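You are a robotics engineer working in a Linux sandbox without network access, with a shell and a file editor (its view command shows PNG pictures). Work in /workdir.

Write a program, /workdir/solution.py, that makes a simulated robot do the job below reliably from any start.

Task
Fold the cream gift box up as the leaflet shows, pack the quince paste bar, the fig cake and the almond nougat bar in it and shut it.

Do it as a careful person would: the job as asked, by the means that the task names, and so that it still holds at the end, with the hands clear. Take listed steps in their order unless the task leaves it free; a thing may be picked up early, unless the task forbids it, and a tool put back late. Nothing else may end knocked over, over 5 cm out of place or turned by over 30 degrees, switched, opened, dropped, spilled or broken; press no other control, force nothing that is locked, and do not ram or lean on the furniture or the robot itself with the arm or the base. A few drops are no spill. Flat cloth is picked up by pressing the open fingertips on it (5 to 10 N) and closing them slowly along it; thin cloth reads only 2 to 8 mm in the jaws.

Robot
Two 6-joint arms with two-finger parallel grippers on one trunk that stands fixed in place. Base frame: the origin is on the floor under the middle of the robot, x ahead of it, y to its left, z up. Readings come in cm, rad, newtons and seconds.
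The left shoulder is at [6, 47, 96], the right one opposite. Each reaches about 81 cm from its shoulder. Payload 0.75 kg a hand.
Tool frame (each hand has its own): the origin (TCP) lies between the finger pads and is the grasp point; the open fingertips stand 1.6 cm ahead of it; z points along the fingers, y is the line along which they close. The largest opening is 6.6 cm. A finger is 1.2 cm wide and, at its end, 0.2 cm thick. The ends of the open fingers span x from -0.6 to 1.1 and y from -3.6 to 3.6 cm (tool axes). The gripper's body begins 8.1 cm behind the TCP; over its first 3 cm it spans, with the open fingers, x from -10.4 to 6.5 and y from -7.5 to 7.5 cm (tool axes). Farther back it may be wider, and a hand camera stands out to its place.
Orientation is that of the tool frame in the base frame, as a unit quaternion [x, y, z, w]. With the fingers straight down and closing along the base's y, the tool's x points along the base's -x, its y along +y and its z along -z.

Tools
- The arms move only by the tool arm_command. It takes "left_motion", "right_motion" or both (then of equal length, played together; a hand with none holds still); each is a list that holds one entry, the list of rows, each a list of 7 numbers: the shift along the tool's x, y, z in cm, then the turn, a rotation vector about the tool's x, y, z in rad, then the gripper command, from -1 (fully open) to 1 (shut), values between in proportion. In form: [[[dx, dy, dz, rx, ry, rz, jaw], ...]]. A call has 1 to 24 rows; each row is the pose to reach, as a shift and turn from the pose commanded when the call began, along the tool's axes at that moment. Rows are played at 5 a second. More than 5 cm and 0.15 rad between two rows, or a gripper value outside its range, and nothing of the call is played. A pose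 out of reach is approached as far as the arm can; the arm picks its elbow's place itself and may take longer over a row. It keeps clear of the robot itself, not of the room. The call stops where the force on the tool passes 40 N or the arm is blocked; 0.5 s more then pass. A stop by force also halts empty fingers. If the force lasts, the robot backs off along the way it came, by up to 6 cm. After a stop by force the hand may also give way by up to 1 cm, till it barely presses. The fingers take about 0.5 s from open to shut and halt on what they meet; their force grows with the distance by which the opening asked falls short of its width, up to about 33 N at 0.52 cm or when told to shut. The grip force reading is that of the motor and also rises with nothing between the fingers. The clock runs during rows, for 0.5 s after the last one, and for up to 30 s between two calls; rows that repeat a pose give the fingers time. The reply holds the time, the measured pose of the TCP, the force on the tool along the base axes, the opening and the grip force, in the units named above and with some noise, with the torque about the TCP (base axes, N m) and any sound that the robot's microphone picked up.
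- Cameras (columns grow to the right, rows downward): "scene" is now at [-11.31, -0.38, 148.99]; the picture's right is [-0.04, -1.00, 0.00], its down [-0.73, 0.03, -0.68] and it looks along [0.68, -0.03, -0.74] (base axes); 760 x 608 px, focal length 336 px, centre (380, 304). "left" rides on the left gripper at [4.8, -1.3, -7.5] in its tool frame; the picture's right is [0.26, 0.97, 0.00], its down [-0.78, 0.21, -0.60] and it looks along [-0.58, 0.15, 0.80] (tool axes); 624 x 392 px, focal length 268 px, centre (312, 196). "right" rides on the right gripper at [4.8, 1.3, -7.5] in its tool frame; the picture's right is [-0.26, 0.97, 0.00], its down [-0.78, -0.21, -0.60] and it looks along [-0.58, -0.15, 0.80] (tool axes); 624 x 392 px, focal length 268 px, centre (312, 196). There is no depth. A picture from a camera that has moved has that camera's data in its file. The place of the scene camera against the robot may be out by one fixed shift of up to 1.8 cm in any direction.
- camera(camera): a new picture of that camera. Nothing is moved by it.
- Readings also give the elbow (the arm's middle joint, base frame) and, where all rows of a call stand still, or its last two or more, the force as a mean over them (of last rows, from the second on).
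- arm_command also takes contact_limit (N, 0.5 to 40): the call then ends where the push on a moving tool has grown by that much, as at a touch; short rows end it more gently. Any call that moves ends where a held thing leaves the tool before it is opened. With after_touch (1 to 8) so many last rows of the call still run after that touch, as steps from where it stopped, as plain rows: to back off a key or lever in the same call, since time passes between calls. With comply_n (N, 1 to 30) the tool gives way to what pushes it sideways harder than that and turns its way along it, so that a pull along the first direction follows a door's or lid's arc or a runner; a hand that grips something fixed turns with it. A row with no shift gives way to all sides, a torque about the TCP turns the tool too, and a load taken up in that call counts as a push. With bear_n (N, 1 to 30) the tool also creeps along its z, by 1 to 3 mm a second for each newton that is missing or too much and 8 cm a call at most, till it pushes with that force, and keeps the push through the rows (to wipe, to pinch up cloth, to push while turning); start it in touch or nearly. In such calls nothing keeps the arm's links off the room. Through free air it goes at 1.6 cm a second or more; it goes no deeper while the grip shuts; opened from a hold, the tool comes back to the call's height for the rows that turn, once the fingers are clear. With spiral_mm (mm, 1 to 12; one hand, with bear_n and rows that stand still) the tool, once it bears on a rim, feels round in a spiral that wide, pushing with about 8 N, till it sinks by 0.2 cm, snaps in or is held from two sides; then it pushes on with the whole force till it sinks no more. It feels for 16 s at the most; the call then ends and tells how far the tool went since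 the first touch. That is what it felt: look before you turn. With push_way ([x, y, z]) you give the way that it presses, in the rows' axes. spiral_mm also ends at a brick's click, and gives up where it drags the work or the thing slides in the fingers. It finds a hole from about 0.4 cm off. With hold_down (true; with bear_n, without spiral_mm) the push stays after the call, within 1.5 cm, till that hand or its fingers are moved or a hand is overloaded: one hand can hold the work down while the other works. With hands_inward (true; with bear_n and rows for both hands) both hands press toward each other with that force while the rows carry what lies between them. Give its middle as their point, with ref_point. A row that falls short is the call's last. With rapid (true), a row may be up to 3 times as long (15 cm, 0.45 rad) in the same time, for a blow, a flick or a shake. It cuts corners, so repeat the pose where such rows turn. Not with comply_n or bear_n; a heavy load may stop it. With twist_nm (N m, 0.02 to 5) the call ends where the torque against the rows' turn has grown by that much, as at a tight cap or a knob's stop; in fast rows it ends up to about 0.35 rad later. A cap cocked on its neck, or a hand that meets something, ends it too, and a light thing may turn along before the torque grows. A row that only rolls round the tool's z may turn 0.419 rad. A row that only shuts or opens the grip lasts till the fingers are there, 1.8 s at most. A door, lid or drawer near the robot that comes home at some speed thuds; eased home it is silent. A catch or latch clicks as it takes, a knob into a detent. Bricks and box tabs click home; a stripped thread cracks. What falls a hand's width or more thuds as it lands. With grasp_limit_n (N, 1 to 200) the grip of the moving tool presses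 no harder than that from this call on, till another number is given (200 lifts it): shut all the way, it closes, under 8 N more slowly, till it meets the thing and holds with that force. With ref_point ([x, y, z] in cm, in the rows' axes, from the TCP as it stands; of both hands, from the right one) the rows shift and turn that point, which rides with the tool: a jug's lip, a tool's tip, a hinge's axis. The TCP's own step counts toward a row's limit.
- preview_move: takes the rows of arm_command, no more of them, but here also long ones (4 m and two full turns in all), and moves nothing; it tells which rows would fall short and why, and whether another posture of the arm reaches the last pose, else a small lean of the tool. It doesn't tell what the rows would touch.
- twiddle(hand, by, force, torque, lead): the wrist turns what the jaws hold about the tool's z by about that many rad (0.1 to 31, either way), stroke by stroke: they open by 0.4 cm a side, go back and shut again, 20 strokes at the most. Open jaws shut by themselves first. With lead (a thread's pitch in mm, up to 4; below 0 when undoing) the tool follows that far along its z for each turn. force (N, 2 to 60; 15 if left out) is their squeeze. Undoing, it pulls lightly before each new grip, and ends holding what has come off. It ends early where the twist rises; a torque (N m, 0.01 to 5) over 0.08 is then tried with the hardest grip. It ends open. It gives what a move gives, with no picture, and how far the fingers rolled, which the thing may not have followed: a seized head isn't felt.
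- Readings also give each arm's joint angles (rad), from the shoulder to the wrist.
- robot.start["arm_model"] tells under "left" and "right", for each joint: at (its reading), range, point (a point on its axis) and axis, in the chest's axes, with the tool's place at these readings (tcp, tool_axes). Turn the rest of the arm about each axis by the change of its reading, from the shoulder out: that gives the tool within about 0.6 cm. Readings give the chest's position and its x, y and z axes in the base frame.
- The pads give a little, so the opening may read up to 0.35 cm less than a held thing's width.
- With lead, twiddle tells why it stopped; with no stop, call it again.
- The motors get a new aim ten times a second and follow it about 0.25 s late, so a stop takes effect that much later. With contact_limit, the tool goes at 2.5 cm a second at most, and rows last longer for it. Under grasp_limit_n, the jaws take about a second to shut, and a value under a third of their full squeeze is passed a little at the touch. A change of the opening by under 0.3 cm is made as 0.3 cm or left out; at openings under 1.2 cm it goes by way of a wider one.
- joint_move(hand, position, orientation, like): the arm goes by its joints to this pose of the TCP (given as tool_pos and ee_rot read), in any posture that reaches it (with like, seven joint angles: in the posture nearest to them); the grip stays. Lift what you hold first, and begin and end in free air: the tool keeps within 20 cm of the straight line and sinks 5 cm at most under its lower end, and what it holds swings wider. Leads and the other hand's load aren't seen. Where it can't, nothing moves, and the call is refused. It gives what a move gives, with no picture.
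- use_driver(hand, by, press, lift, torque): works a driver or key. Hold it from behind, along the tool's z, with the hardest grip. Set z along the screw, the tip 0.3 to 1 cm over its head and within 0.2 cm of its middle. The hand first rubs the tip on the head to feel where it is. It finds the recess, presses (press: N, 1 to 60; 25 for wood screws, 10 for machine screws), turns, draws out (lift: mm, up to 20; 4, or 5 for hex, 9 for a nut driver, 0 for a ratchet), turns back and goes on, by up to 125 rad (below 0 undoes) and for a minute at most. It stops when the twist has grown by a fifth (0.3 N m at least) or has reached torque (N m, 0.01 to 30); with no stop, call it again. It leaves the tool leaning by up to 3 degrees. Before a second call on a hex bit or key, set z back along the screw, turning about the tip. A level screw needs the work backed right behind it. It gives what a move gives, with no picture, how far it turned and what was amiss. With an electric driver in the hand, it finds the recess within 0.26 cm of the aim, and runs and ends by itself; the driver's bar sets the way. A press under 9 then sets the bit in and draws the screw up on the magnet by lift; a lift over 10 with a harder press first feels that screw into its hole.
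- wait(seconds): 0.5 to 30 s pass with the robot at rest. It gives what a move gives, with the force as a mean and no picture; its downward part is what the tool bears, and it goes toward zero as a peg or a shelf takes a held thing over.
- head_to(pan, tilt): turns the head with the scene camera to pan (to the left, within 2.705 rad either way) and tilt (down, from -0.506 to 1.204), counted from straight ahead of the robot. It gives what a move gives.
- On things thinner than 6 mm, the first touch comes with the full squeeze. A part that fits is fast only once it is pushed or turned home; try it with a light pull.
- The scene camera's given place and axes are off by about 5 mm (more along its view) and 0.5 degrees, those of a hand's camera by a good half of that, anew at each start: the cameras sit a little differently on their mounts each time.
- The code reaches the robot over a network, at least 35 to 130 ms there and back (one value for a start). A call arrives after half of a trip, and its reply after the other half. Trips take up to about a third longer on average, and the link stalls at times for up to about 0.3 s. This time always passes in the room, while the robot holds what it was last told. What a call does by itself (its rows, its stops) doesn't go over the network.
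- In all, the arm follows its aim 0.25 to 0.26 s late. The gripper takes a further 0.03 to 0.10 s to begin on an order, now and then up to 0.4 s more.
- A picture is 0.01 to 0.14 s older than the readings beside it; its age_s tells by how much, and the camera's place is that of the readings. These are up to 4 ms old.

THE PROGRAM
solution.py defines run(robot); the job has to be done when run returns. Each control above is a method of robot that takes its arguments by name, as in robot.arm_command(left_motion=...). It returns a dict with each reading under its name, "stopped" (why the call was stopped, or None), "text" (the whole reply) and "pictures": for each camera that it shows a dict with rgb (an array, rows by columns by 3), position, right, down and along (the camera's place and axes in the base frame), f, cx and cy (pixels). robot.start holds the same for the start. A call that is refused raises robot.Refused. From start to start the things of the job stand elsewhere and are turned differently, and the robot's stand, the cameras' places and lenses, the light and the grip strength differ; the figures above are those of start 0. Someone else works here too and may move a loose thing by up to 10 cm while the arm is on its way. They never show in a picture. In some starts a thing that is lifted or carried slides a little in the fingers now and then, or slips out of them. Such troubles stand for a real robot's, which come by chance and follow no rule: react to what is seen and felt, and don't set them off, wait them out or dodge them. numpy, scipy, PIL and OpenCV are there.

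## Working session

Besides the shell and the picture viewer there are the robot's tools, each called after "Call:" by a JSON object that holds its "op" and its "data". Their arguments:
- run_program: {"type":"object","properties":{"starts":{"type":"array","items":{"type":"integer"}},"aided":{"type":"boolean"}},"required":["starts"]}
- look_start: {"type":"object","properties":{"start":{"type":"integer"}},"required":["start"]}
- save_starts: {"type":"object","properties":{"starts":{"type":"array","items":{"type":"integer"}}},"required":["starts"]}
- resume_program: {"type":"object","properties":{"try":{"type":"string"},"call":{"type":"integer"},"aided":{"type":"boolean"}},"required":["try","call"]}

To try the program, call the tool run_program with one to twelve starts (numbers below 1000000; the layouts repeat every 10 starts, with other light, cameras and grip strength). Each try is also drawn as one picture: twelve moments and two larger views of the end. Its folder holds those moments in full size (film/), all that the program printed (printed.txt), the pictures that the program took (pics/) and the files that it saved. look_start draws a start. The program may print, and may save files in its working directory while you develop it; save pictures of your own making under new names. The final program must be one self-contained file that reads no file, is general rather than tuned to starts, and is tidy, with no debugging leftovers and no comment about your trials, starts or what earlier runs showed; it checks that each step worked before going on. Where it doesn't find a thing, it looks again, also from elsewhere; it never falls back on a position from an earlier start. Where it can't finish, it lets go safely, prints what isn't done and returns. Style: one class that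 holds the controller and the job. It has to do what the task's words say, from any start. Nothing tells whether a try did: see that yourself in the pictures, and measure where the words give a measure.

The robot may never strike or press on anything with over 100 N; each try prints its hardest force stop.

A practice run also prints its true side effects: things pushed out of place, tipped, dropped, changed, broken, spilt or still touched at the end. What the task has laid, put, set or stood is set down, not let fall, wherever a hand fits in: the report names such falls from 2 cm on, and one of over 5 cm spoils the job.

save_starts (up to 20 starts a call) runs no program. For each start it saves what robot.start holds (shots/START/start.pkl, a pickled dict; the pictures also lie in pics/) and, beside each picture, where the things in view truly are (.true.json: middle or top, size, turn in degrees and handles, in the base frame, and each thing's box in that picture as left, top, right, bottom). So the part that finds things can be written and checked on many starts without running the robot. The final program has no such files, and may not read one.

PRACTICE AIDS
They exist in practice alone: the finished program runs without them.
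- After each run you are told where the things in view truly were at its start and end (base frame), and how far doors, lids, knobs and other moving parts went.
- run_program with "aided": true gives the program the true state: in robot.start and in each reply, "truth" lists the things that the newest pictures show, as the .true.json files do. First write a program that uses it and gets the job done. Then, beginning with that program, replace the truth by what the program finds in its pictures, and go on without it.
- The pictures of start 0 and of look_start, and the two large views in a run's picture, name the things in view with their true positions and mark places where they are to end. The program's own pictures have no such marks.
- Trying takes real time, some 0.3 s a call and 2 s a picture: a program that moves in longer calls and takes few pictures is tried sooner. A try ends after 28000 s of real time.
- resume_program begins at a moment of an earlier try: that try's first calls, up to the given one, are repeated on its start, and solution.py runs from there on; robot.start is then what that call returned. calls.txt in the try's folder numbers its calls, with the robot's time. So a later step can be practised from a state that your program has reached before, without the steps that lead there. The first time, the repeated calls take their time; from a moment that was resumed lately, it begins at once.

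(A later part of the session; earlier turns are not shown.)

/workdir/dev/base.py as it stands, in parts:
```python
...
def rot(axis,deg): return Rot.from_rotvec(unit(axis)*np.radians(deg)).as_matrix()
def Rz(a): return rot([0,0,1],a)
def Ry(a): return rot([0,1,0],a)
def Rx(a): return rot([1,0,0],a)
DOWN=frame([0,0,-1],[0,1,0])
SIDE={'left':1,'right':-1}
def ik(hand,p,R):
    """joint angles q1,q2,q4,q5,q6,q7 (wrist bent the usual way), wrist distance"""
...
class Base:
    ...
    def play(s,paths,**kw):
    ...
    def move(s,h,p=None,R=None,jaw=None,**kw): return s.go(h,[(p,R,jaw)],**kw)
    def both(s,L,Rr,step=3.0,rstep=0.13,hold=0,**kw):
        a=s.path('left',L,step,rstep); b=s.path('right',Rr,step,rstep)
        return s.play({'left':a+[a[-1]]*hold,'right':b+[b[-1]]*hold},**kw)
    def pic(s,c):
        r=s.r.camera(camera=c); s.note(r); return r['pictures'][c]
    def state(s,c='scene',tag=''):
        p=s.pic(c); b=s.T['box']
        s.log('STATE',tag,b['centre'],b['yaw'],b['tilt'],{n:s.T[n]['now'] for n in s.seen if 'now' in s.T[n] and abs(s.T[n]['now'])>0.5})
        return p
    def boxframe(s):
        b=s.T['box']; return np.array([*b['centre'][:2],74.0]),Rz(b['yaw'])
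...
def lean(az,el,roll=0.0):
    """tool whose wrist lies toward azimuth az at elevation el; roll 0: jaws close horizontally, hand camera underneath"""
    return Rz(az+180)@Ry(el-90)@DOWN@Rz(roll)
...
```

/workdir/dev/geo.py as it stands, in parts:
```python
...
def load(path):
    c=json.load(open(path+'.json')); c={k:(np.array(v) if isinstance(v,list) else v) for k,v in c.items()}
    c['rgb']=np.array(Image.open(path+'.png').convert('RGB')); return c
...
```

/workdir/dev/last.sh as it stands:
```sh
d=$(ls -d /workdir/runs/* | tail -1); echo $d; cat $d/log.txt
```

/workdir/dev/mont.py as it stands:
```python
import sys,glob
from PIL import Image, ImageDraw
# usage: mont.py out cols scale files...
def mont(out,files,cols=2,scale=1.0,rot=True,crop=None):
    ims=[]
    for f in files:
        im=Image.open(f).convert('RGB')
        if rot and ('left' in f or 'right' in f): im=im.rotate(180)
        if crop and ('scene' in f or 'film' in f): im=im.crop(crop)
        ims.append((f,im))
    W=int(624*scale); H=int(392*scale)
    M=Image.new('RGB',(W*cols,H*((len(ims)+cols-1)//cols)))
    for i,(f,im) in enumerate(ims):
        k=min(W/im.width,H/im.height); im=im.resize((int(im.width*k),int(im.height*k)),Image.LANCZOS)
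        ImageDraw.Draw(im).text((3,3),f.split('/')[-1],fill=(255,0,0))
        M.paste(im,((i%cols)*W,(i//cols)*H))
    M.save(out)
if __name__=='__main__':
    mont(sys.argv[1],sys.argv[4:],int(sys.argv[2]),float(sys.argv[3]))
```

```bash
cd /workdir; sh dev/last.sh; d=$(ls -d runs/* | tail -1); python3 dev/mont.py v/a.png 3 0.7 $(ls $d/pics/*.png | tail -7)
```

```text
/workdir/runs/006_start7
STATE  [37.8, -0.4, 74.1] -84.0 0 {}
23.1 r at [ 40.7  -24.88  85.45] err [0.29 0.52 0.32] [ 1.  -0.5  0.1] F [ 7.4  1.3 -5.1] w 0.0
24.2 r at [ 40.72 -24.85  79.57] err [0.31 0.55 1.44] [ 1.5 -1.  -0.2] F [-2.2 -1.   3. ] w 0.0
25.7 r at [ 40.62 -24.84  75.65] err [0.21 0.56 1.32] [ 1.5 -0.6 -0.3] F [-5.  -1.8  4.3] w 0.0
STATE  [37.8, -0.5, 74.1] -84.0 0 {}
26.8 r at [ 40.2  -23.41  75.52] err [-0.05  0.49  0.69] [ 1.2 -0.2 -0.1] F [-2.5 -1.2 -1.3] w 0.0
tip [21.98  0.01  0.41]
27.6 r at [ 40.13 -22.52  75.63] err [-0.02  0.39  0.8 ] [ 1.2 -0.3 -0. ] F [-2.9 -1.7  0.3] w 0.0
tip [21.09  0.03  0.52]
28.4 r at [ 40.15 -21.51  75.75] err [0.11 0.4  0.92] [ 1.2 -0.4 -0.1] F [-3.3 -1.7  1.4] w 0.0
tip [20.09  0.16  0.64]
29.2 r at [ 40.15 -20.45  75.89] err [0.21 0.47 1.06] [ 1.2 -0.6 -0.1] F [-3.5 -2.5  1.3] w 0.0
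tip [19.03  0.28  0.78]
STATE  [37.8, -0.5, 74.1] -84.0 0 {}
30.1 r at [ 40.2  -20.5   76.18] err [0.26 0.42 0.35] [ 0.9 -0.1 -0.5] F [ 4.1  1.7 -5.8] w 0.0
tip [19.09  0.32  1.07]
STATE  [37.8, -0.5, 74.1] -84.0 0 {}
30.9 r at [ 40.4  -20.44  77.03] err [0.46 0.48 0.4 ] [ 1.  -0.4 -0.7] F [ 6.   2.  -6.2] w 0.0
tip [19.05  0.53  1.92]
STATE  [37.8, -0.5, 74.1] -84.0 0 {}
31.8 r at [ 40.32 -20.44  77.99] err [0.38 0.48 0.36] [ 1.  -0.4 -0.4] F [ 7.   2.6 -6.4] w 0.0
tip [19.04  0.45  2.88]
STATE  [37.8, -0.5, 74.1] -84.0 0 {}
32.9 r at [ 40.34 -20.39  79.5 ] err [0.4  0.53 0.37] [ 1.1 -0.3 -0.5] F [ 5.7  2.5 -7.5] w 0.0
tip [18.99  0.47  4.39]
STATE  [37.8, -0.6, 74.1] -84.0 0 {}
STATE  [37.8, -0.6, 74.1] -84.0 0 {}
```

View /workdir/v/a.png

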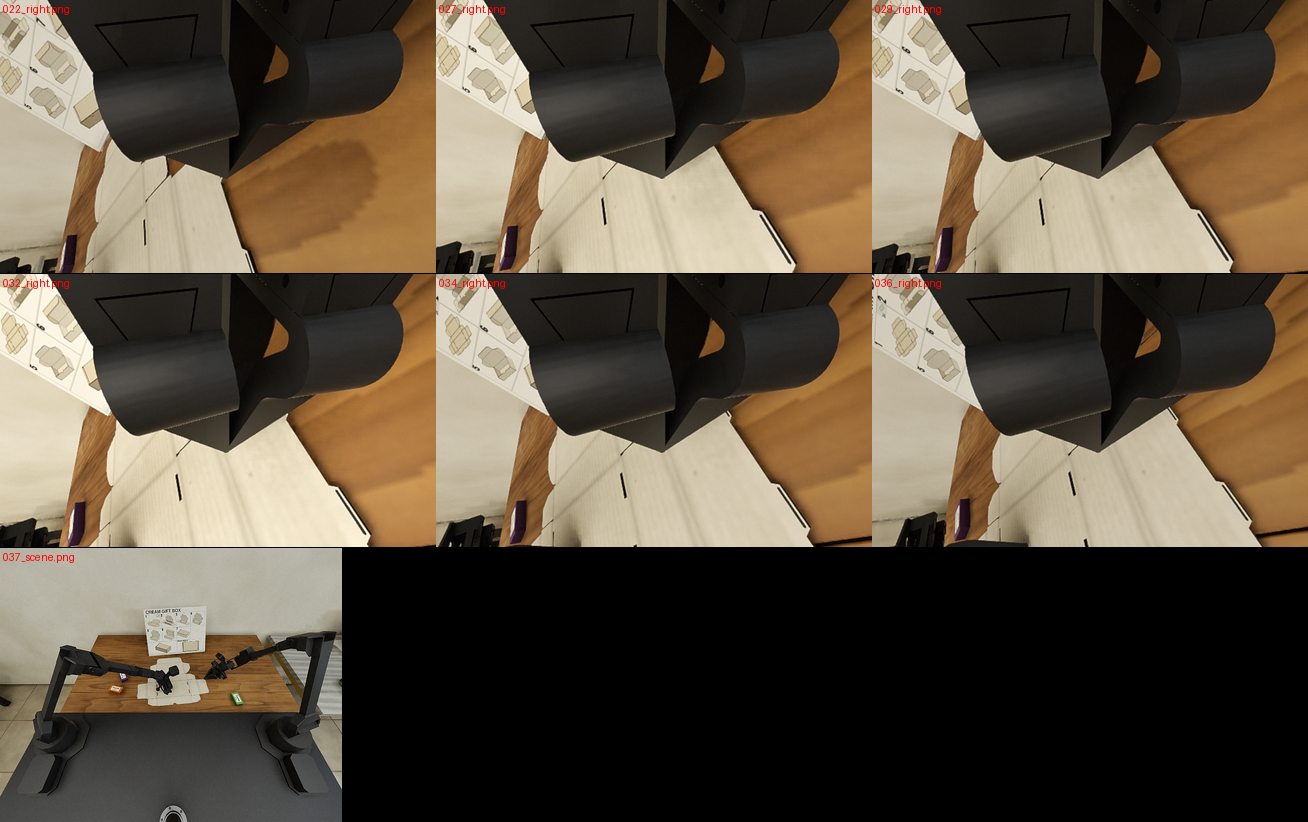

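```bash
cd /workdir; cat >> dev/base.py <<'EOF'
def fk(hand,q):
    d=np.degrees(q); A=Rz(d[0])@Ry(d[1]); p=np.array([6,-47,96.0])+A@[6,0,30]
    F=A@Ry(d[2]-90); p=p+F@[30,0,0]
    R=F@Rx(d[3])@Ry(d[4])@Rx(d[5])@np.array([[0,0,1],[0,1,0],[-1,0,0.]]); p=p+20*R[:,2]
    if hand=='left':
        M=np.diag([1,-1,1.]); p=M@p; R=M@R@M
    return p,R
def jpath(s,h,p,R,jaw=None,step=3.0,rstep=0.13):
    q0=ik(h,*s.aim[h])[0]; q1=ik(h,p,R)[0]; j=s.jaw[h] if jaw is None else jaw
    for n in range(1,200):
        P=[fk(h,q0+(q1-q0)*k/n) for k in range(n+1)]
        if all(np.linalg.norm(a[0]-b[0])<=step and Rot.from_matrix(a[1].T@b[1]).magnitude()<=rstep for a,b in zip(P,P[1:])): break
    return [(a,b,j) for a,b in P[1:]]
Base.jpath=jpath
EOF
cat > dev/e5.py <<'EOF'
def run(robot):
    b=Base(robot); b.verbose=False; rng=np.random.default_rng(int(abs(robot.start['left_tool_pos'][0])*100))
    b.both([((32,35,100),DOWN)],[((32,-35,100),DOWN)])
    robot.head_to(pan=0.0,tilt=0.95)
    data=[]; sc=b.state(); c,B=b.boxframe()
    def rec(h,pic=None):
        r={k:v for k,v in b.last.items() if k.startswith(h)}
        data.append(dict(h=h,aim=b.aim[h],r=r,pic=pic,t=b.last['t']))
    for h in ('right','left'):
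        n=0
        while n<16:
            R=lean(SIDE[h]*rng.uniform(50,170),rng.uniform(45,90),rng.uniform(-100,100))
            p=c+B@[rng.uniform(-16,16),rng.uniform(-8,20),rng.uniform(8,14)]
            q,d=ik(h,p,R)
            if d>58 or abs(q[5])>2.6 or abs(q[3])>1.8 or q[4]<0.3 or q[4]>2.0 or p[0]<32: continue
            v=b.jpath(h,p,R)
            if min(w[0][2] for w in v)<80.5: continue
            n+=1
            b.play({h:v+[v[-1]]*2}); rec(h,b.pic(h))
            for k in range(3):
                d=rng.normal(size=3)*[1,1,0.7]*rng.choice([0.4,1.2])
                if ik(h,p+d,R)[1]>59: continue
                b.move(h,p+d,step=1,hold=2); rec(h)
        b.play({h:b.jpath(h,np.array([32,35*SIDE[h],100]),DOWN)})
    pickle.dump(dict(data=data,T=b.T,scene=sc,start={k:v for k,v in robot.start.items()}),open('data.pkl','wb'))
EOF
cat dev/base.py dev/e5.py > solution.py; python3 -c "
exec(open('dev/base.py').read())
for h in SIDE:
    R=lean(SIDE[h]*100,60,40); q,d=ik(h,[40,0,80],R); p,Q=fk(h,q); print(p,abs(Q-R).max())"
```

```text
[40.  0. 80.] 2.220446049250313e-16
[40.  0. 80.] 2.7755575615628914e-16
```

Call:
{"op": "run_program", "data": {"starts": [7,4], "aided": true}}

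```text
start 7: the program ran to its end; ended at 256 s after 168 calls; force stops 0; side effects: none; picture: runs/007_start7/film.png
truly, at the start (base frame, cm): cream gift box middle [37.3, -10.1, 74.1], turned -60.0 degrees; quince paste bar middle [36.7, 33.9, 75.0], turned -105.0 degrees; cream gift box inside top [37.6, -9.9, 74.3], turned -60.0 degrees; fig cake middle [46.9, 31.6, 75.0], turned 27.0 degrees; almond nougat bar middle [30.0, -37.5, 75.0], turned -171.0 degrees; cream gift box left inner wall middle [27.8, 6.3, 74.1], turned to 0.0 degrees (shut 90.0, open 0.0); cream gift box left wall top middle [29.3, 3.8, 74.1], turned to 0.0 degrees (shut 90.0, open 0.0); cream gift box left back ear middle [38.2, 4.9, 74.1], turned to 0.0 degrees (shut 90.0, open 0.0); cream gift box front wall middle [30.1, -14.3, 74.1], turned to 0.0 degrees (shut 90.0, open 0.0); cream gift box left outer wall middle [30.8, 1.2, 74.1], turned to -0.0 degrees (shut 90.0, open 0.0); cream gift box right front ear middle [36.4, -25.0, 74.1], turned to -0.0 degrees (shut 90.0, open 0.0); cream gift box left lid wing middle [46.2, 8.0, 74.1], turned to 0.0 degrees (shut 90.0, open 0.0); cream gift box right outer wall middle [43.8, -21.3, 74.1], turned to -0.0 degrees (shut 90.0, open 0.0); cream gift box left front ear middle [23.9, -3.4, 74.1], turned to -0.0 degrees (shut 90.0, open 0.0); cream gift box right wall top middle [45.3, -23.9, 74.1], turned to 0.0 degrees (shut 90.0, open 0.0); cream gift box back wall middle [44.6, -5.8, 74.1], turned to -0.0 degrees (shut 90.0, open 0.0)
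truly, at the end (base frame, cm): cream gift box middle [37.3, -10.1, 74.1], turned -60.0 degrees; quince paste bar middle [36.7, 33.9, 75.0], turned -105.0 degrees; cream gift box inside top [37.6, -9.9, 74.3], turned -60.0 degrees; fig cake middle [46.9, 31.6, 75.0], turned 27.0 degrees; almond nougat bar middle [30.0, -37.5, 75.0], turned -171.0 degrees; cream gift box right front ear middle [36.4, -25.0, 74.1], turned to -0.0 degrees (shut 90.0, open 0.0); cream gift box right inner wall middle [46.8, -26.4, 74.1], turned to 0.0 degrees (shut 90.0, open 0.0); cream gift box right wall top middle [45.3, -23.9, 74.1], turned to 0.0 degrees (shut 90.0, open 0.0); cream gift box right outer wall middle [43.8, -21.3, 74.1], turned to -0.0 degrees (shut 90.0, open 0.0); cream gift box front wall middle [30.1, -14.3, 74.1], turned to 0.0 degrees (shut 90.0, open 0.0); cream gift box right back ear middle [50.7, -16.7, 74.1], turned to 0.0 degrees (shut 90.0, open 0.0); cream gift box left inner wall middle [27.8, 6.3, 74.1], turned to 0.0 degrees (shut 90.0, open 0.0); cream gift box left lid wing middle [46.2, 8.0, 74.1], turned to 0.0 degrees (shut 90.0, open 0.0); cream gift box left back ear middle [38.2, 4.9, 74.1], turned to 0.0 degrees (shut 90.0, open 0.0); cream gift box left wall top middle [29.3, 3.8, 74.1], turned to 0.0 degrees (shut 90.0, open 0.0); cream gift box back wall middle [44.6, -5.8, 74.1], turned to -0.0 degrees (shut 90.0, open 0.0)
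truly, parts that move: cream gift box left inner wall turns from 90 (shut) to 0 (open) degrees: 0 at the start, 0 to 0 on the way, 0 at the end; cream gift box left wall top turns from 90 (shut) to 0 (open) degrees: 0 at the start, 0 to 0 on the way, 0 at the end; cream gift box left back ear turns from 90 (shut) to 0 (open) degrees: 0 at the start, 0 to 0 on the way, 0 at the end; cream gift box front wall turns from 90 (shut) to 0 (open) degrees: 0 at the start, 0 to 0 on the way, 0 at the end; cream gift box left outer wall turns from 90 (shut) to 0 (open) degrees: -0 at the start, -0 to -0 on the way, -0 at the end; cream gift box right front ear turns from 90 (shut) to 0 (open) degrees: -0 at the start, -0 to -0 on the way, -0 at the end; cream gift box left lid wing turns from 90 (shut) to 0 (open) degrees: 0 at the start, 0 to 0 on the way, 0 at the end; cream gift box right outer wall turns from 90 (shut) to 0 (open) degrees: -0 at the start, -0 to -0 on the way, -0 at the end

start 4: the program ran to its end; ended at 258 s after 168 calls; force stops 0; side effects: none; picture: runs/007_start4/film.png
truly, at the start (base frame, cm): cream gift box middle [41.7, 4.0, 74.1], turned 58.0 degrees; quince paste bar middle [36.4, 33.7, 75.0], turned -92.0 degrees; cream gift box inside top [41.4, 4.2, 74.3], turned 58.0 degrees; fig cake middle [47.3, 35.9, 75.0], turned 32.0 degrees; almond nougat bar middle [36.7, -27.5, 75.0], turned 77.0 degrees; cream gift box left outer wall middle [34.8, -7.0, 74.1], turned to -0.0 degrees (shut 90.0, open 0.0); cream gift box left wall top middle [33.2, -9.5, 74.1], turned to 0.0 degrees (shut 90.0, open 0.0); cream gift box left inner wall middle [31.6, -12.0, 74.1], turned to 0.0 degrees (shut 90.0, open 0.0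); cream gift box left back ear middle [28.1, -2.1, 74.1], turned to 0.0 degrees (shut 90.0, open 0.0); cream gift box left front ear middle [42.0, -11.0, 74.1], turned to -0.0 degrees (shut 90.0, open 0.0); cream gift box back wall middle [34.6, 8.5, 74.1], turned to -0.0 degrees (shut 90.0, open 0.0); cream gift box front wall middle [48.8, -0.5, 74.1], turned to 0.0 degrees (shut 90.0, open 0.0); cream gift box left lid wing middle [21.6, 3.6, 74.1], turned to 0.0 degrees (shut 90.0, open 0.0); cream gift box right lid wing middle [33.5, 22.4, 74.1], turned to 0.0 degrees (shut 90.0, open 0.0); cream gift box right back ear middle [41.4, 19.0, 74.1], turned to 0.0 degrees (shut 90.0, open 0.0); cream gift box lid middle [27.7, 12.9, 74.1], turned to -0.0 degrees (shut 90.0, open 0.0)
truly, at the end (base frame, cm): cream gift box middle [41.7, 4.0, 74.1], turned 58.0 degrees; quince paste bar middle [36.4, 33.7, 75.0], turned -92.0 degrees; cream gift box inside top [41.4, 4.2, 74.3], turned 58.0 degrees; fig cake middle [47.3, 35.9, 75.0], turned 32.0 degrees; almond nougat bar middle [36.7, -27.5, 75.0], turned 77.0 degrees; cream gift box right lid wing middle [33.5, 22.4, 74.1], turned to 0.0 degrees (shut 90.0, open 0.0); cream gift box right back ear middle [41.4, 19.0, 74.1], turned to 0.0 degrees (shut 90.0, open 0.0); cream gift box tuck flap middle [21.0, 17.1, 74.1], turned to -0.0 degrees (shut 90.0, open 0.0); cream gift box lid middle [27.7, 12.9, 74.1], turned to -0.0 degrees (shut 90.0, open 0.0); cream gift box left inner wall middle [31.6, -12.0, 74.1], turned to 0.0 degrees (shut 90.0, open 0.0); cream gift box right inner wall middle [51.9, 20.0, 74.1], turned to 0.0 degrees (shut 90.0, open 0.0); cream gift box right wall top middle [50.3, 17.5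, 74.1], turned to 0.0 degrees (shut 90.0, open 0.0); cream gift box right outer wall middle [48.7, 15.0, 74.1], turned to -0.0 degrees (shut 90.0, open 0.0); cream gift box left wall top middle [33.2, -9.5, 74.1], turned to 0.0 degrees (shut 90.0, open 0.0); cream gift box back wall middle [34.6, 8.5, 74.1], turned to -0.0 degrees (shut 90.0, open 0.0); cream gift box left front ear middle [42.0, -11.0, 74.1], turned to -0.0 degrees (shut 90.0, open 0.0)
truly, parts that move: cream gift box left outer wall turns from 90 (shut) to 0 (open) degrees: -0 at the start, -0 to -0 on the way, -0 at the end; cream gift box left wall top turns from 90 (shut) to 0 (open) degrees: 0 at the start, 0 to 0 on the way, 0 at the end; cream gift box left inner wall turns from 90 (shut) to 0 (open) degrees: 0 at the start, 0 to 0 on the way, 0 at the end; cream gift box left back ear turns from 90 (shut) to 0 (open) degrees: 0 at the start, 0 to 0 on the way, 0 at the end; cream gift box left front ear turns from 90 (shut) to 0 (open) degrees: -0 at the start, -0 to -0 on the way, -0 at the end; cream gift box back wall turns from 90 (shut) to 0 (open) degrees: -0 at the start, -0 to -0 on the way, -0 at the end; cream gift box front wall turns from 90 (shut) to 0 (open) degrees: 0 at the start, 0 to 0 on the way, 0 at the end; cream gift box left lid wing turns from 90 (shut) to 0 (open) degrees: 0 at the start, 0 to 0 on the way, 0 at the end
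```

```bash
cd /workdir; ls runs; cat runs/007*/log.txt runs/008*/log.txt; ls -la runs/007*/
```

```text
002_start0
003_start0
004_start7
005_start7
006_start7
007_start4
007_start7
STATE  [41.7, 4.0, 74.1] 58.0 0 {}
STATE  [37.3, -10.1, 74.1] -60.0 0 {}
runs/007_start4/:
total 28416
drwxr-xr-x 4 agent agent     4096 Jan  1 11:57 .
drwxr-xr-x 9 agent agent     4096 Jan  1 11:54 ..
-rw-r--r-- 1 agent agent     3684 Jan  1  1970 calls.txt
-rw-r--r-- 1 agent agent 27836933 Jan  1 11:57 data.pkl
drwxr-xr-x 2 agent agent     4096 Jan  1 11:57 film
-rw-r--r-- 1 agent agent  1223164 Jan  1  1970 film.png
-rw-r--r-- 1 agent agent       35 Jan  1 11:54 log.txt
drwxr-xr-x 2 agent agent     4096 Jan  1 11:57 pics
-rw-r--r-- 1 agent agent        0 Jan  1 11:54 printed.txt
-rw-r--r-- 1 agent agent     7950 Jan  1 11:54 solution.py

runs/007_start7/:
total 28404
drwxr-xr-x 4 agent agent     4096 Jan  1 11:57 .
drwxr-xr-x 9 agent agent     4096 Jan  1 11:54 ..
-rw-r--r-- 1 agent agent     3687 Jan  1  1970 calls.txt
-rw-r--r-- 1 agent agent 27836953 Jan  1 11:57 data.pkl
drwxr-xr-x 2 agent agent     4096 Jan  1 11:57 film
-rw-r--r-- 1 agent agent  1211691 Jan  1  1970 film.png
-rw-r--r-- 1 agent agent       38 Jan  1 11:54 log.txt
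drwxr-xr-x 2 agent agent     4096 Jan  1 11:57 pics
-rw-r--r-- 1 agent agent        0 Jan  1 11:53 printed.txt
-rw-r--r-- 1 agent agent     7950 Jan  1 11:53 solution.pycat: 'runs/008*/log.txt': No such file or directory
```

```bash
cd /workdir; df -h . | tail -1; cat > dev/t2.py <<'EOF'
exec(open('dev/base.py').read())
from PIL import Image, ImageDraw
def jac(h,q):
    p,R=fk(h,q); J=np.zeros((6,6))
    for i in range(6):
        d=np.zeros(6); d[i]=1e-5; p2,R2=fk(h,q+d)
        J[:3,i]=(p2-p)/1e-5/100; J[3:,i]=Rot.from_matrix(R2@R.T).as_rotvec()/1e-5
    return J
M=Image.new('RGB',(1320,880),'white'); D=ImageDraw.Draw(M)
for si,s in enumerate((7,4)):
    d=pickle.load(open(f'runs/007_start{s}/data.pkl','rb'))['data']
    for hi,h in enumerate(SIDE):
        E=[];Tq=[];mv=[];prev=None;fe=[]
        for x in d:
            if x['h']!=h: continue
            qa=ik(h,*x['aim'])[0]; r=x['r']; p=np.array(r[h+'_tool_pos']); R=Rot.from_quat(r[h+'_ee_rot']).as_matrix()
            qm=np.array(r[h+'_joint angles'])[[0,1,3,4,5,6]]
            fe.append([*(fk(h,qm)[0]-p),*np.degrees(Rot.from_matrix(fk(h,qm)[1]@R.T).as_rotvec())])
            tau=jac(h,qm).T@np.r_[r[h+'_contact_force'],r[h+'_torque']]
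            if prev is not None: E.append(qm-qa); Tq.append(tau); mv.append(qm-prev)
            prev=qm
        E,Tq,mv=map(np.array,(E,Tq,mv))
        print(s,h,'fk err',np.mean(fe,0),np.std(fe,0))
        for j in range(6):
            A=np.c_[Tq[:,j],np.ones(len(E))]; k=np.linalg.lstsq(A,E[:,j],rcond=None)[0]
            up=mv[:,j]>0.008; dn=mv[:,j]<-0.008
            print('  j',j,'kp %.0f off %.4f res %.4f | up %.4f±%.4f dn %.4f±%.4f | tau up %.2f dn %.2f'%(1/k[0],k[1],np.std(A@k-E[:,j]),E[up,j].mean(),E[up,j].std(),E[dn,j].mean(),E[dn,j].std(),Tq[up,j].mean(),Tq[dn,j].mean()))
            ox,oy=110+220*j,110+220*(si*2+hi)
            D.line([ox-100,oy,ox+100,oy],fill='gray'); D.line([ox,oy-100,ox,oy+100],fill='gray')
            for e,m in zip(E[:,j],mv[:,j]):
                x=ox+np.clip(m*1200,-100,100); y=oy-e*3000; D.ellipse([x-2,y-2,x+2,y+2],fill='red')
M.save('v/a.png')
EOF
python3 dev/t2.py
```

```text
/dev/vda        252G  1.5G   80G   2% /
7 left fk err [ 0.02 -0.03 -0.06  0.02  0.01 -0.05] [0.04 0.03 0.04 0.07 0.07 0.08]
  j 0 kp 2726 off -0.0004 res 0.0021 | up -0.0018±0.0014 dn 0.0006±0.0011 | tau up -0.09 dn 0.18
  j 1 kp 2952 off 0.0164 res 0.0136 | up 0.0011±0.0036 dn 0.0307±0.0035 | tau up 0.73 dn 0.63
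  j 2 kp 537 off -0.0090 res 0.0053 | up -0.0152±0.0044 dn -0.0043±0.0055 | tau up -2.74 dn 2.53
  j 3 kp 136 off -0.0004 res 0.0040 | up -0.0055±0.0025 dn 0.0020±0.0039 | tau up -0.01 dn 0.01
  j 4 kp -1824 off 0.0075 res 0.0046 | up 0.0051±0.0044 dn 0.0106±0.0034 | tau up 0.89 dn -1.44
  j 5 kp -42 off -0.0010 res 0.0047 | up -0.0033±0.0044 dn 0.0019±0.0037 | tau up 0.02 dn -0.02
7 right fk err [ 0.03  0.03 -0.04 -0.02 -0.02  0.07] [0.03 0.03 0.03 0.06 0.07 0.07]
  j 0 kp 2116 off 0.0008 res 0.0035 | up -0.0009±0.0018 dn 0.0036±0.0031 | tau up -0.09 dn 0.09
  j 1 kp 607 off 0.0127 res 0.0132 | up 0.0011±0.0058 dn 0.0257±0.0063 | tau up 0.66 dn 0.67
  j 2 kp 547 off -0.0095 res 0.0081 | up -0.0145±0.0063 dn -0.0041±0.0087 | tau up -2.48 dn 2.70
  j 3 kp 145 off 0.0013 res 0.0057 | up -0.0002±0.0063 dn 0.0025±0.0061 | tau up 0.08 dn 0.03
  j 4 kp -11754 off 0.0060 res 0.0060 | up 0.0040±0.0059 dn 0.0095±0.0052 | tau up 1.09 dn -1.32
  j 5 kp -47 off -0.0004 res 0.0052 | up -0.0028±0.0044 dn 0.0045±0.0035 | tau up 0.01 dn -0.01
4 left fk err [ 0.03 -0.02 -0.05  0.03 -0.   -0.05] [0.03 0.03 0.03 0.05 0.05 0.07]
  j 0 kp 2469 off -0.0009 res 0.0033 | up -0.0029±0.0022 dn 0.0016±0.0027 | tau up -0.13 dn 0.17
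  j 1 kp 452 off 0.0077 res 0.0113 | up -0.0036±0.0031 dn 0.0215±0.0036 | tau up 0.47 dn 0.88
  j 2 kp 344 off -0.0047 res 0.0045 | up -0.0122±0.0031 dn 0.0031±0.0051 | tau up -2.28 dn 2.60
  j 3 kp -179 off -0.0023 res 0.0045 | up -0.0037±0.0038 dn -0.0003±0.0052 | tau up 0.05 dn -0.06
  j 4 kp -815 off 0.0044 res 0.0060 | up 0.0004±0.0054 dn 0.0090±0.0045 | tau up 1.02 dn -0.85
  j 5 kp -57 off 0.0003 res 0.0062 | up -0.0027±0.0057 dn 0.0044±0.0061 | tau up 0.03 dn -0.01
4 right fk err [ 0.02  0.03 -0.06 -0.05  0.02  0.03] [0.03 0.03 0.04 0.07 0.06 0.07]
  j 0 kp 562 off -0.0004 res 0.0029 | up -0.0023±0.0023 dn 0.0025±0.0016 | tau up -0.02 dn 0.28
  j 1 kp -438 off 0.0134 res 0.0123 | up -0.0015±0.0036 dn 0.0256±0.0040 | tau up 0.77 dn 0.36
  j 2 kp 503 off -0.0070 res 0.0066 | up -0.0129±0.0046 dn -0.0006±0.0065 | tau up -2.57 dn 2.94
  j 3 kp 241 off 0.0008 res 0.0058 | up -0.0020±0.0060 dn 0.0063±0.0053 | tau up 0.02 dn -0.01
  j 4 kp -1757 off 0.0042 res 0.0055 | up 0.0011±0.0048 dn 0.0077±0.0049 | tau up 1.26 dn -1.48
  j 5 kp -21 off -0.0021 res 0.0055 | up -0.0054±0.0055 dn 0.0009±0.0044 | tau up 0.02 dn -0.03
```

View /workdir/v/a.png

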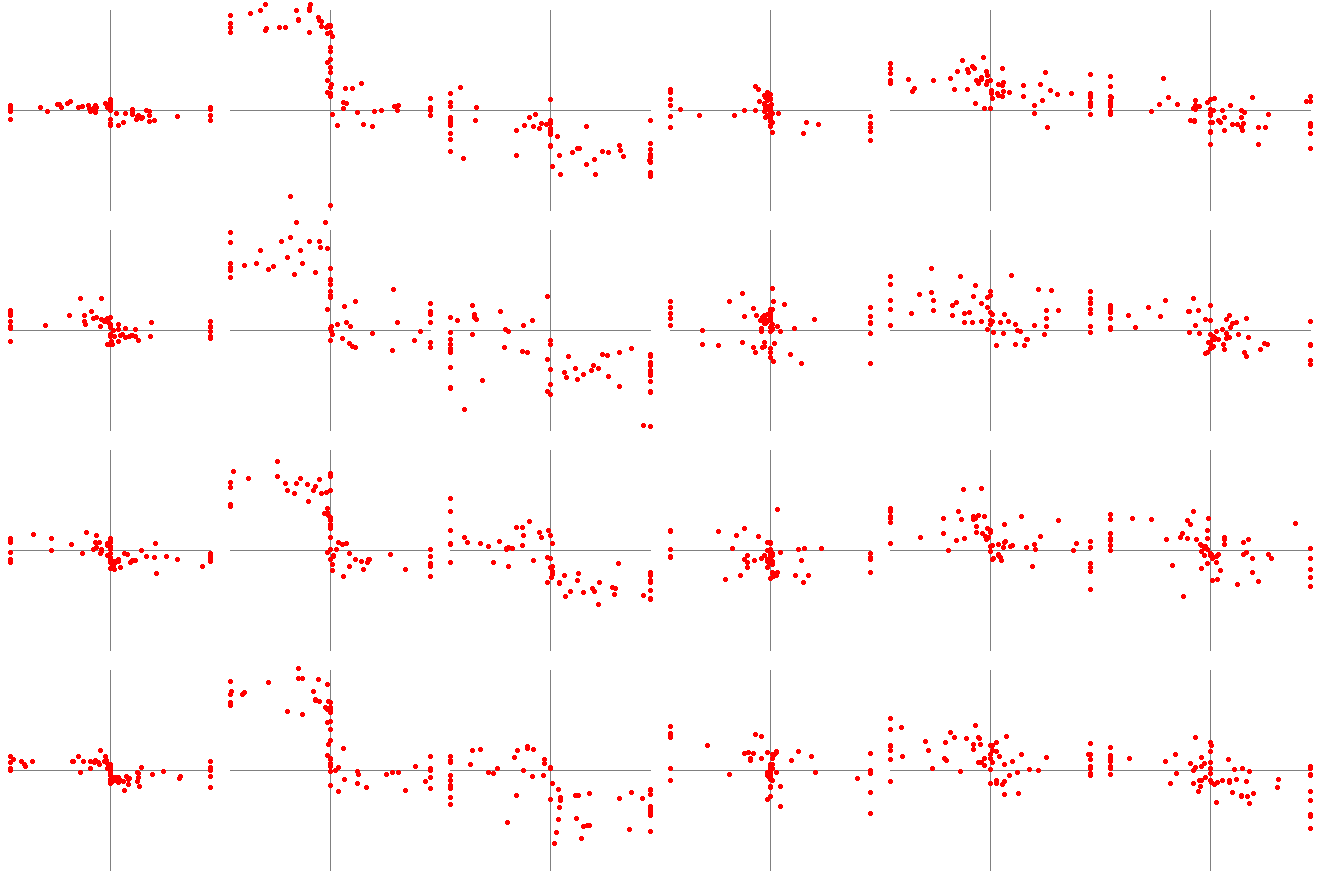

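```bash
cd /workdir; cat > dev/t3.py <<'EOF'
exec(open('dev/base.py').read())
from scipy.optimize import least_squares
np.set_printoptions(precision=4)
for s in (7,4):
    D=pickle.load(open(f'runs/007_start{s}/data.pkl','rb')); d=D['data']
    for h in SIDE:
        X=[x for x in d if x['h']==h]
        p0=np.array(D['start'][h+'_tool_pos']); R0=Rot.from_quat(D['start'][h+'_ee_rot']).as_matrix()
        qm=np.array([ik(h,x['r'][h+'_tool_pos'],Rot.from_quat(x['r'][h+'_ee_rot']).as_matrix())[0] for x in X])
        qr=np.array([np.array(x['r'][h+'_joint angles'])[[0,1,3,4,5,6]] for x in X])
        mv=np.diff(qr,axis=0,prepend=qr[:1]); small=np.array([x['pic'] is None for x in X])
        def res(k):
            Q=Rot.from_rotvec(k[3:6]).as_matrix()
            qa=np.array([ik(h,Q@(x['aim'][0]-p0)+p0+k[:3],Q@x['aim'][1])[0] for x in X])
            E=qr-qa-k[6:12]+k[12:18]*np.sign(mv)
            return np.r_[(E*(abs(mv)>0.006)).ravel(),k[:3]*0.001]
        k=least_squares(res,np.zeros(18),loss='soft_l1',f_scale=0.002).x
        E=res(k)[:-3].reshape(-1,6)
        print(s,h,'dp',k[:3],'dr',k[3:6],'to DOWN',Rot.from_matrix(DOWN@R0.T).as_rotvec()); print('   off',k[6:12],'\n   lag',k[12:18],'\n   res',np.sqrt((E**2).sum(0)/(E!=0).sum(0)))
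EOF
python3 dev/t3.py
cat > dev/vis0.py <<'EOF'
from scipy.ndimage import map_coordinates, gaussian_filter
HALF=[(0,-10.05),(0.7,-10.3),(1.0,-11.05),(9.98,-11.05),(9.98,-10.95),(12.8,-10.7),(15.5,-9.3),(15.5,-6.2),(15.0,-5.95),(15.0,-5.75),(15.9,-5.75),(15.9,-5.45),(21.6,-5.3),(21.6,5.3),(15.9,5.45),(15.9,5.75),(15.0,5.75),(15.0,5.95),(15.5,6.2),(15.5,9.3),(12.8,10.7),(9.98,10.95),(9.3,11.1),(11.2,12.2),(13.0,14.6),(13.8,17.2),(13.8,20.3),(9.3,21.6),(9.3,22.2),(8.85,22.25),(8.85,25.2),(8.3,26.4),(7.0,26.95),(0,26.95)]
OUT=np.array(HALF+[(-u,v) for u,v in HALF[-2:0:-1]])
def camR(c): return np.column_stack([c['right'],c['down'],c['along']])
def project(c,p,R,P):
    d=(P-p)@R; return np.stack([c['cx']+c['f']*d[...,0]/d[...,2],c['cy']+c['f']*d[...,1]/d[...,2]],-1),d[...,2]
def samples(poly,ds=0.4,minlen=0.9):
    P=[];T=[]
    for a,b in zip(poly,np.roll(poly,-1,0)):
        L=np.linalg.norm(b-a)
        if L<minlen: continue
        n=int(L/ds)
        for k in range(n): P.append(a+(b-a)*(k+0.5)/n); T.append((b-a)/L)
    return np.array(P),np.array(T)
def fitcam(c,ctr,B,poly=OUT,z=0.25,show=False):
    P2,T2=samples(poly); P=ctr+np.c_[P2,np.full(len(P2),z)]@B.T; N=np.c_[T2[:,1],-T2[:,0],0*T2[:,0]]@B.T
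    rgb=c['rgb'].astype(np.float32); blue=gaussian_filter(rgb[...,2],0.7); red=gaussian_filter(rgb[...,0],0.7)
    p=np.array(c['position']); R=camR(c); U,_,V=np.linalg.svd(R); R=U@V; p0,R0=p.copy(),R.copy()
    for reach in (35,25,15,8,5,3,3):
        q,zz=project(c,p,R,P); q2,_=project(c,p,R,P+np.cross([0,0,1],N)*0.05); t=q2-q; t/=np.linalg.norm(t,axis=1,keepdims=True); n=np.c_[t[:,1],-t[:,0]]
        n*=np.sign(((project(c,p,R,P+N*0.05)[0]-q)*n).sum(1))[:,None]
        s=np.arange(-reach-3,reach+3.1,0.5); S=q[:,None]+n[:,None]*s[:,None]
        g=lambda im:map_coordinates(im,[S[...,1],S[...,0]],order=1,cval=np.nan)
        b=g(blue); r=g(red)
        gr=b[:,4:-8]-b[:,8:-4]; out_r=r[:,12:]; out_b=b[:,12:]; in_b=b[:,:-12]; in_r=r[:,:-12]
        ok=(out_r>55)&(out_b<0.62*out_r)&(in_b>0.6*in_r)&(in_r>100)
        gr=np.where(ok&np.isfinite(gr),gr,0); k=np.argmax(gr*np.exp(-0.5*(s[6:-6]/reach)**2),1); i=np.arange(len(k))
        good=(gr[i,k]>25)&(zz>3)&(k>0)&(k<gr.shape[1]-1); k=np.clip(k,1,gr.shape[1]-2)
        a0,a1,a2=gr[i,k-1],gr[i,k],gr[i,k+1]; off=s[6:-6][k]+0.5*np.clip(0.5*(a0-a2)/np.minimum(a0-2*a1+a2,-1e-3),-1,1)
        if good.sum()<15: return None
        tq=(q+n*off[:,None])[good]; nn=n[good]; PP=P[good]
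        for it in range(4):
            def f(x): return ((project(c,p+x[:3],Rot.from_rotvec(x[3:]).as_matrix()@R,PP)[0]-tq)*nn).sum(1)
            e=f(np.zeros(6)); J=np.column_stack([(f(np.eye(6)[j]*1e-4)-e)/1e-4 for j in range(6)])
            w=1/(1+(e/(0.2*reach))**2)/(0.2*reach)**2*0.2; L=np.diag([1/1.0]*3+[1/0.06**2]*3); x0=np.r_[p-p0,Rot.from_matrix(R@R0.T).as_rotvec()]
            H=J.T@(J*w[:,None])+L; x=-np.linalg.solve(H,J.T@(w*e)+L@x0)
            p=p+x[:3]; R=Rot.from_rotvec(x[3:]).as_matrix()@R
    return dict(p=p,R=R,p0=p0,R0=R0,n=int(good.sum()),rms=float(np.median(abs(e))),sd=np.sqrt(np.diag(np.linalg.inv(H))))
EOF
cat > dev/t4.py <<'EOF'
exec(open('dev/base.py').read()); exec(open('dev/vis0.py').read())
from PIL import Image
S=25; acc=[]
for s in (7,4):
    D=pickle.load(open(f'runs/007_start{s}/data.pkl','rb')); b=D['T']['box']; c=np.array([*b['centre'][:2],74.]); B=Rz(b['yaw'])
    for x in D['data']:
        if x['pic'] is None: continue
        h=x['h']; F=fitcam(x['pic'],c,B)
        if F is None: continue
        p=np.array(x['r'][h+'_tool_pos']); R=Rot.from_quat(x['r'][h+'_ee_rot']).as_matrix(); Q=F['R']@F['R0'].T
        tip=p+1.6*R[:,2]; dt=F['p']+Q@(tip-F['p0'])-tip
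        if s==7: print(s,h[0],F['n'],'%.2f'%F['rms'],'tip',tip.round(0),'dtip',dt,'rot(tool)',np.degrees(R.T@Rot.from_matrix(Q).as_rotvec()).round(1),'sd',F['sd'][:3].max().round(2))
        if F['rms']<0.8 and F['n']>80:
            uu,vv=np.meshgrid(np.arange(-23*S,23*S)/S,np.arange(28*S,-12*S,-1)/S)
            q,z=project(x['pic'],F['p'],F['R'],c+np.stack([uu,vv,0*uu+0.25],-1)@B.T); q=q.astype(np.float32); q[z<2]=-9
            im=cv2.remap(x['pic']['rgb'],q[...,0],q[...,1],cv2.INTER_LINEAR).astype(np.float32)
            w=(cv2.erode((im[...,0]>60).astype(np.uint8),np.ones((3,3)))>0)/np.maximum(z,5)**4
            acc.append((im*w[...,None],w))
im=(sum(a for a,w in acc)/(sum(w for a,w in acc)[...,None]+1e-12)).astype(np.uint8)
cv2.polylines(im,[np.round(np.c_[(OUT[:,0]+23)*S,(28-OUT[:,1])*S]*16).astype(np.int32)],True,(255,0,0),1,cv2.LINE_AA,4)
Image.fromarray(im).save('v/a.png')
EOF
python3 dev/t4.py
```

```text
7 left dp [ 0.1452 -0.1822 -0.0169] dr [-0.0057 -0.0026  0.0057] to DOWN [-0.012 -0.008  0.004]
   off [ 0.0004  0.0073  0.0067 -0.0006  0.006  -0.0058] 
   lag [0.0011 0.015  0.0063 0.0035 0.0027 0.0027] 
   res [0.0015 0.0028 0.0039 0.0029 0.0034 0.0032]
7 right dp [0.1203 0.1452 0.6299] dr [ 0.0122 -0.0136  0.001 ] to DOWN [ 0.01  -0.008 -0.004]
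   off [ 0.0006  0.0178  0.0105  0.0012 -0.0003  0.0006] 
   lag [0.0022 0.0131 0.0073 0.0019 0.0032 0.0031] 
   res [0.0023 0.0041 0.0036 0.003  0.0037 0.0031]
4 left dp [ 0.0113 -0.0078  0.4548] dr [-0.0052 -0.0076 -0.0008] to DOWN [-0.01  -0.012  0.004]
   off [-0.0007  0.017   0.0009 -0.0016  0.001   0.0006] 
   lag [0.0023 0.013  0.0077 0.0012 0.0047 0.0027] 
   res [0.0024 0.0033 0.0046 0.0035 0.0051 0.0036]
4 right dp [0.0303 0.0425 1.3586] dr [ 0.0279 -0.0057 -0.0063] to DOWN [ 0.014 -0.008 -0.006]
   off [ 0.0015  0.034   0.0047 -0.0104 -0.0024 -0.0011] 
   lag [0.0025 0.0144 0.0075 0.0038 0.0032 0.0032] 
   res [0.002  0.0028 0.0037 0.0032 0.0039 0.0032]
7 r 103 0.36 tip [34. -2. 87.] dtip [ 0.01 -0.97 -0.28] rot(tool) [-1.1 -1.3  3. ] sd 0.36
7 r 139 0.38 tip [ 43. -24.  85.] dtip [0.47 0.02 0.42] rot(tool) [-2.5  2.5  2. ] sd 0.14
7 r 149 0.27 tip [43.  5. 82.] dtip [ 1.17 -1.52 -0.42] rot(tool) [3.9 0.3 2.1] sd 0.1
7 r 147 0.35 tip [ 45. -13.  85.] dtip [ 0.31 -0.25  0.38] rot(tool) [-2.4  3.3  2.1] sd 0.13
7 r 70 0.40 tip [40.  7. 83.] dtip [-0.19 -0.91  0.68] rot(tool) [-1.3 -1.7  1.2] sd 0.32
7 r 105 0.43 tip [33. -3. 80.] dtip [ 0.02 -0.82  0.08] rot(tool) [-1.5 -3.1  2.2] sd 0.21
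7 r 144 0.30 tip [ 45. -12.  82.] dtip [ 0.2  -0.59 -0.06] rot(tool) [-1.4  3.3  2.7] sd 0.12
7 r 191 0.28 tip [ 42. -24.  82.] dtip [0.31 0.16 0.38] rot(tool) [-2.  -2.8  2.5] sd 0.07
7 r 201 0.29 tip [ 38. -20.  85.] dtip [-0.08 -0.61 -0.11] rot(tool) [-3.8 -1.   2. ] sd 0.08
7 r 109 0.34 tip [44.  3. 81.] dtip [ 0.59 -0.79 -0.26] rot(tool) [2.5 2.4 2.5] sd 0.12
7 r 121 0.33 tip [ 35. -17.  84.] dtip [ 0.35 -0.64 -0.16] rot(tool) [1.4 3.  2.4] sd 0.26
7 r 154 0.30 tip [ 43. -11.  85.] dtip [ 0.05 -0.5   0.16] rot(tool) [-2.9  3.   1.8] sd 0.14
7 r 209 0.25 tip [ 39. -23.  81.] dtip [-0.21 -0.12  0.28] rot(tool) [-1.9 -3.2  2.1] sd 0.06
7 r 153 0.29 tip [ 50. -14.  85.] dtip [ 0.07 -0.82 -0.25] rot(tool) [-3.5 -0.5  2.7] sd 0.16
7 r 112 0.22 tip [37. -4. 81.] dtip [ 0.2  -0.34  0.36] rot(tool) [-3.9  0.6  2. ] sd 0.14
7 r 103 0.38 tip [49. -6. 81.] dtip [-0.17 -0.44  0.49] rot(tool) [-3.4 -2.   1.3] sd 0.13
7 l 122 0.32 tip [38.  2. 82.] dtip [ 0.1  -0.17  0.44] rot(tool) [0.7 0.7 0.4] sd 0.17
7 l 137 0.18 tip [33. -3. 81.] dtip [ 0.39 -0.51  0.17] rot(tool) [-0.3 -0.4  0.9] sd 0.17
7 l 160 0.19 tip [51.  3. 84.] dtip [ 0.11 -0.5   0.26] rot(tool) [-0.9 -0.3  0.8] sd 0.22
7 l 124 0.33 tip [42. -6. 86.] dtip [ 0.28 -0.19  0.1 ] rot(tool) [ 0.2 -0.6  0.8] sd 0.27
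7 l 184 0.13 tip [43.  5. 81.] dtip [ 0.17 -0.52  0.16] rot(tool) [-0.7 -0.4  0.9] sd 0.04
7 l 232 0.27 tip [46.  8. 84.] dtip [-0.01 -0.54 -0.02] rot(tool) [-0.9 -0.3  1. ] sd 0.04
7 l 109 0.31 tip [43.  1. 81.] dtip [ 0.21 -0.02  0.19] rot(tool) [0.6 0.4 0.9] sd 0.13
7 l 153 0.23 tip [38. -9. 81.] dtip [0.02 0.19 0.12] rot(tool) [0.7 0.6 0.8] sd 0.19
7 l 177 0.25 tip [32.  1. 80.] dtip [ 0.24 -0.1  -0.04] rot(tool) [ 0.4 -0.5  1. ] sd 0.04
7 l 187 0.29 tip [34.  6. 85.] dtip [ 0.25 -0.12 -0.  ] rot(tool) [ 0.5 -0.2  1. ] sd 0.08
7 l 152 0.25 tip [44. -2. 82.] dtip [-0.25 -0.42  0.28] rot(tool) [-0.9  0.5  1. ] sd 0.07
7 l 156 0.30 tip [34.  1. 85.] dtip [0.17 0.01 0.23] rot(tool) [0.8 0.5 0.9] sd 0.14
7 l 201 0.24 tip [42.  8. 85.] dtip [ 0.06 -0.39  0.19] rot(tool) [-1.   0.1  1. ] sd 0.06
7 l 146 0.22 tip [52. -4. 85.] dtip [-0.25 -0.12  0.69] rot(tool) [-1.3  0.8  1. ] sd 0.2
7 l 163 0.27 tip [43.  2. 84.] dtip [ 0.22 -0.33  0.05] rot(tool) [-0.2 -0.7  0.9] sd 0.07
7 l 254 0.26 tip [46. 12. 85.] dtip [-0.15 -0.47  0.04] rot(tool) [-1.1  0.2  0.9] sd 0.05
```

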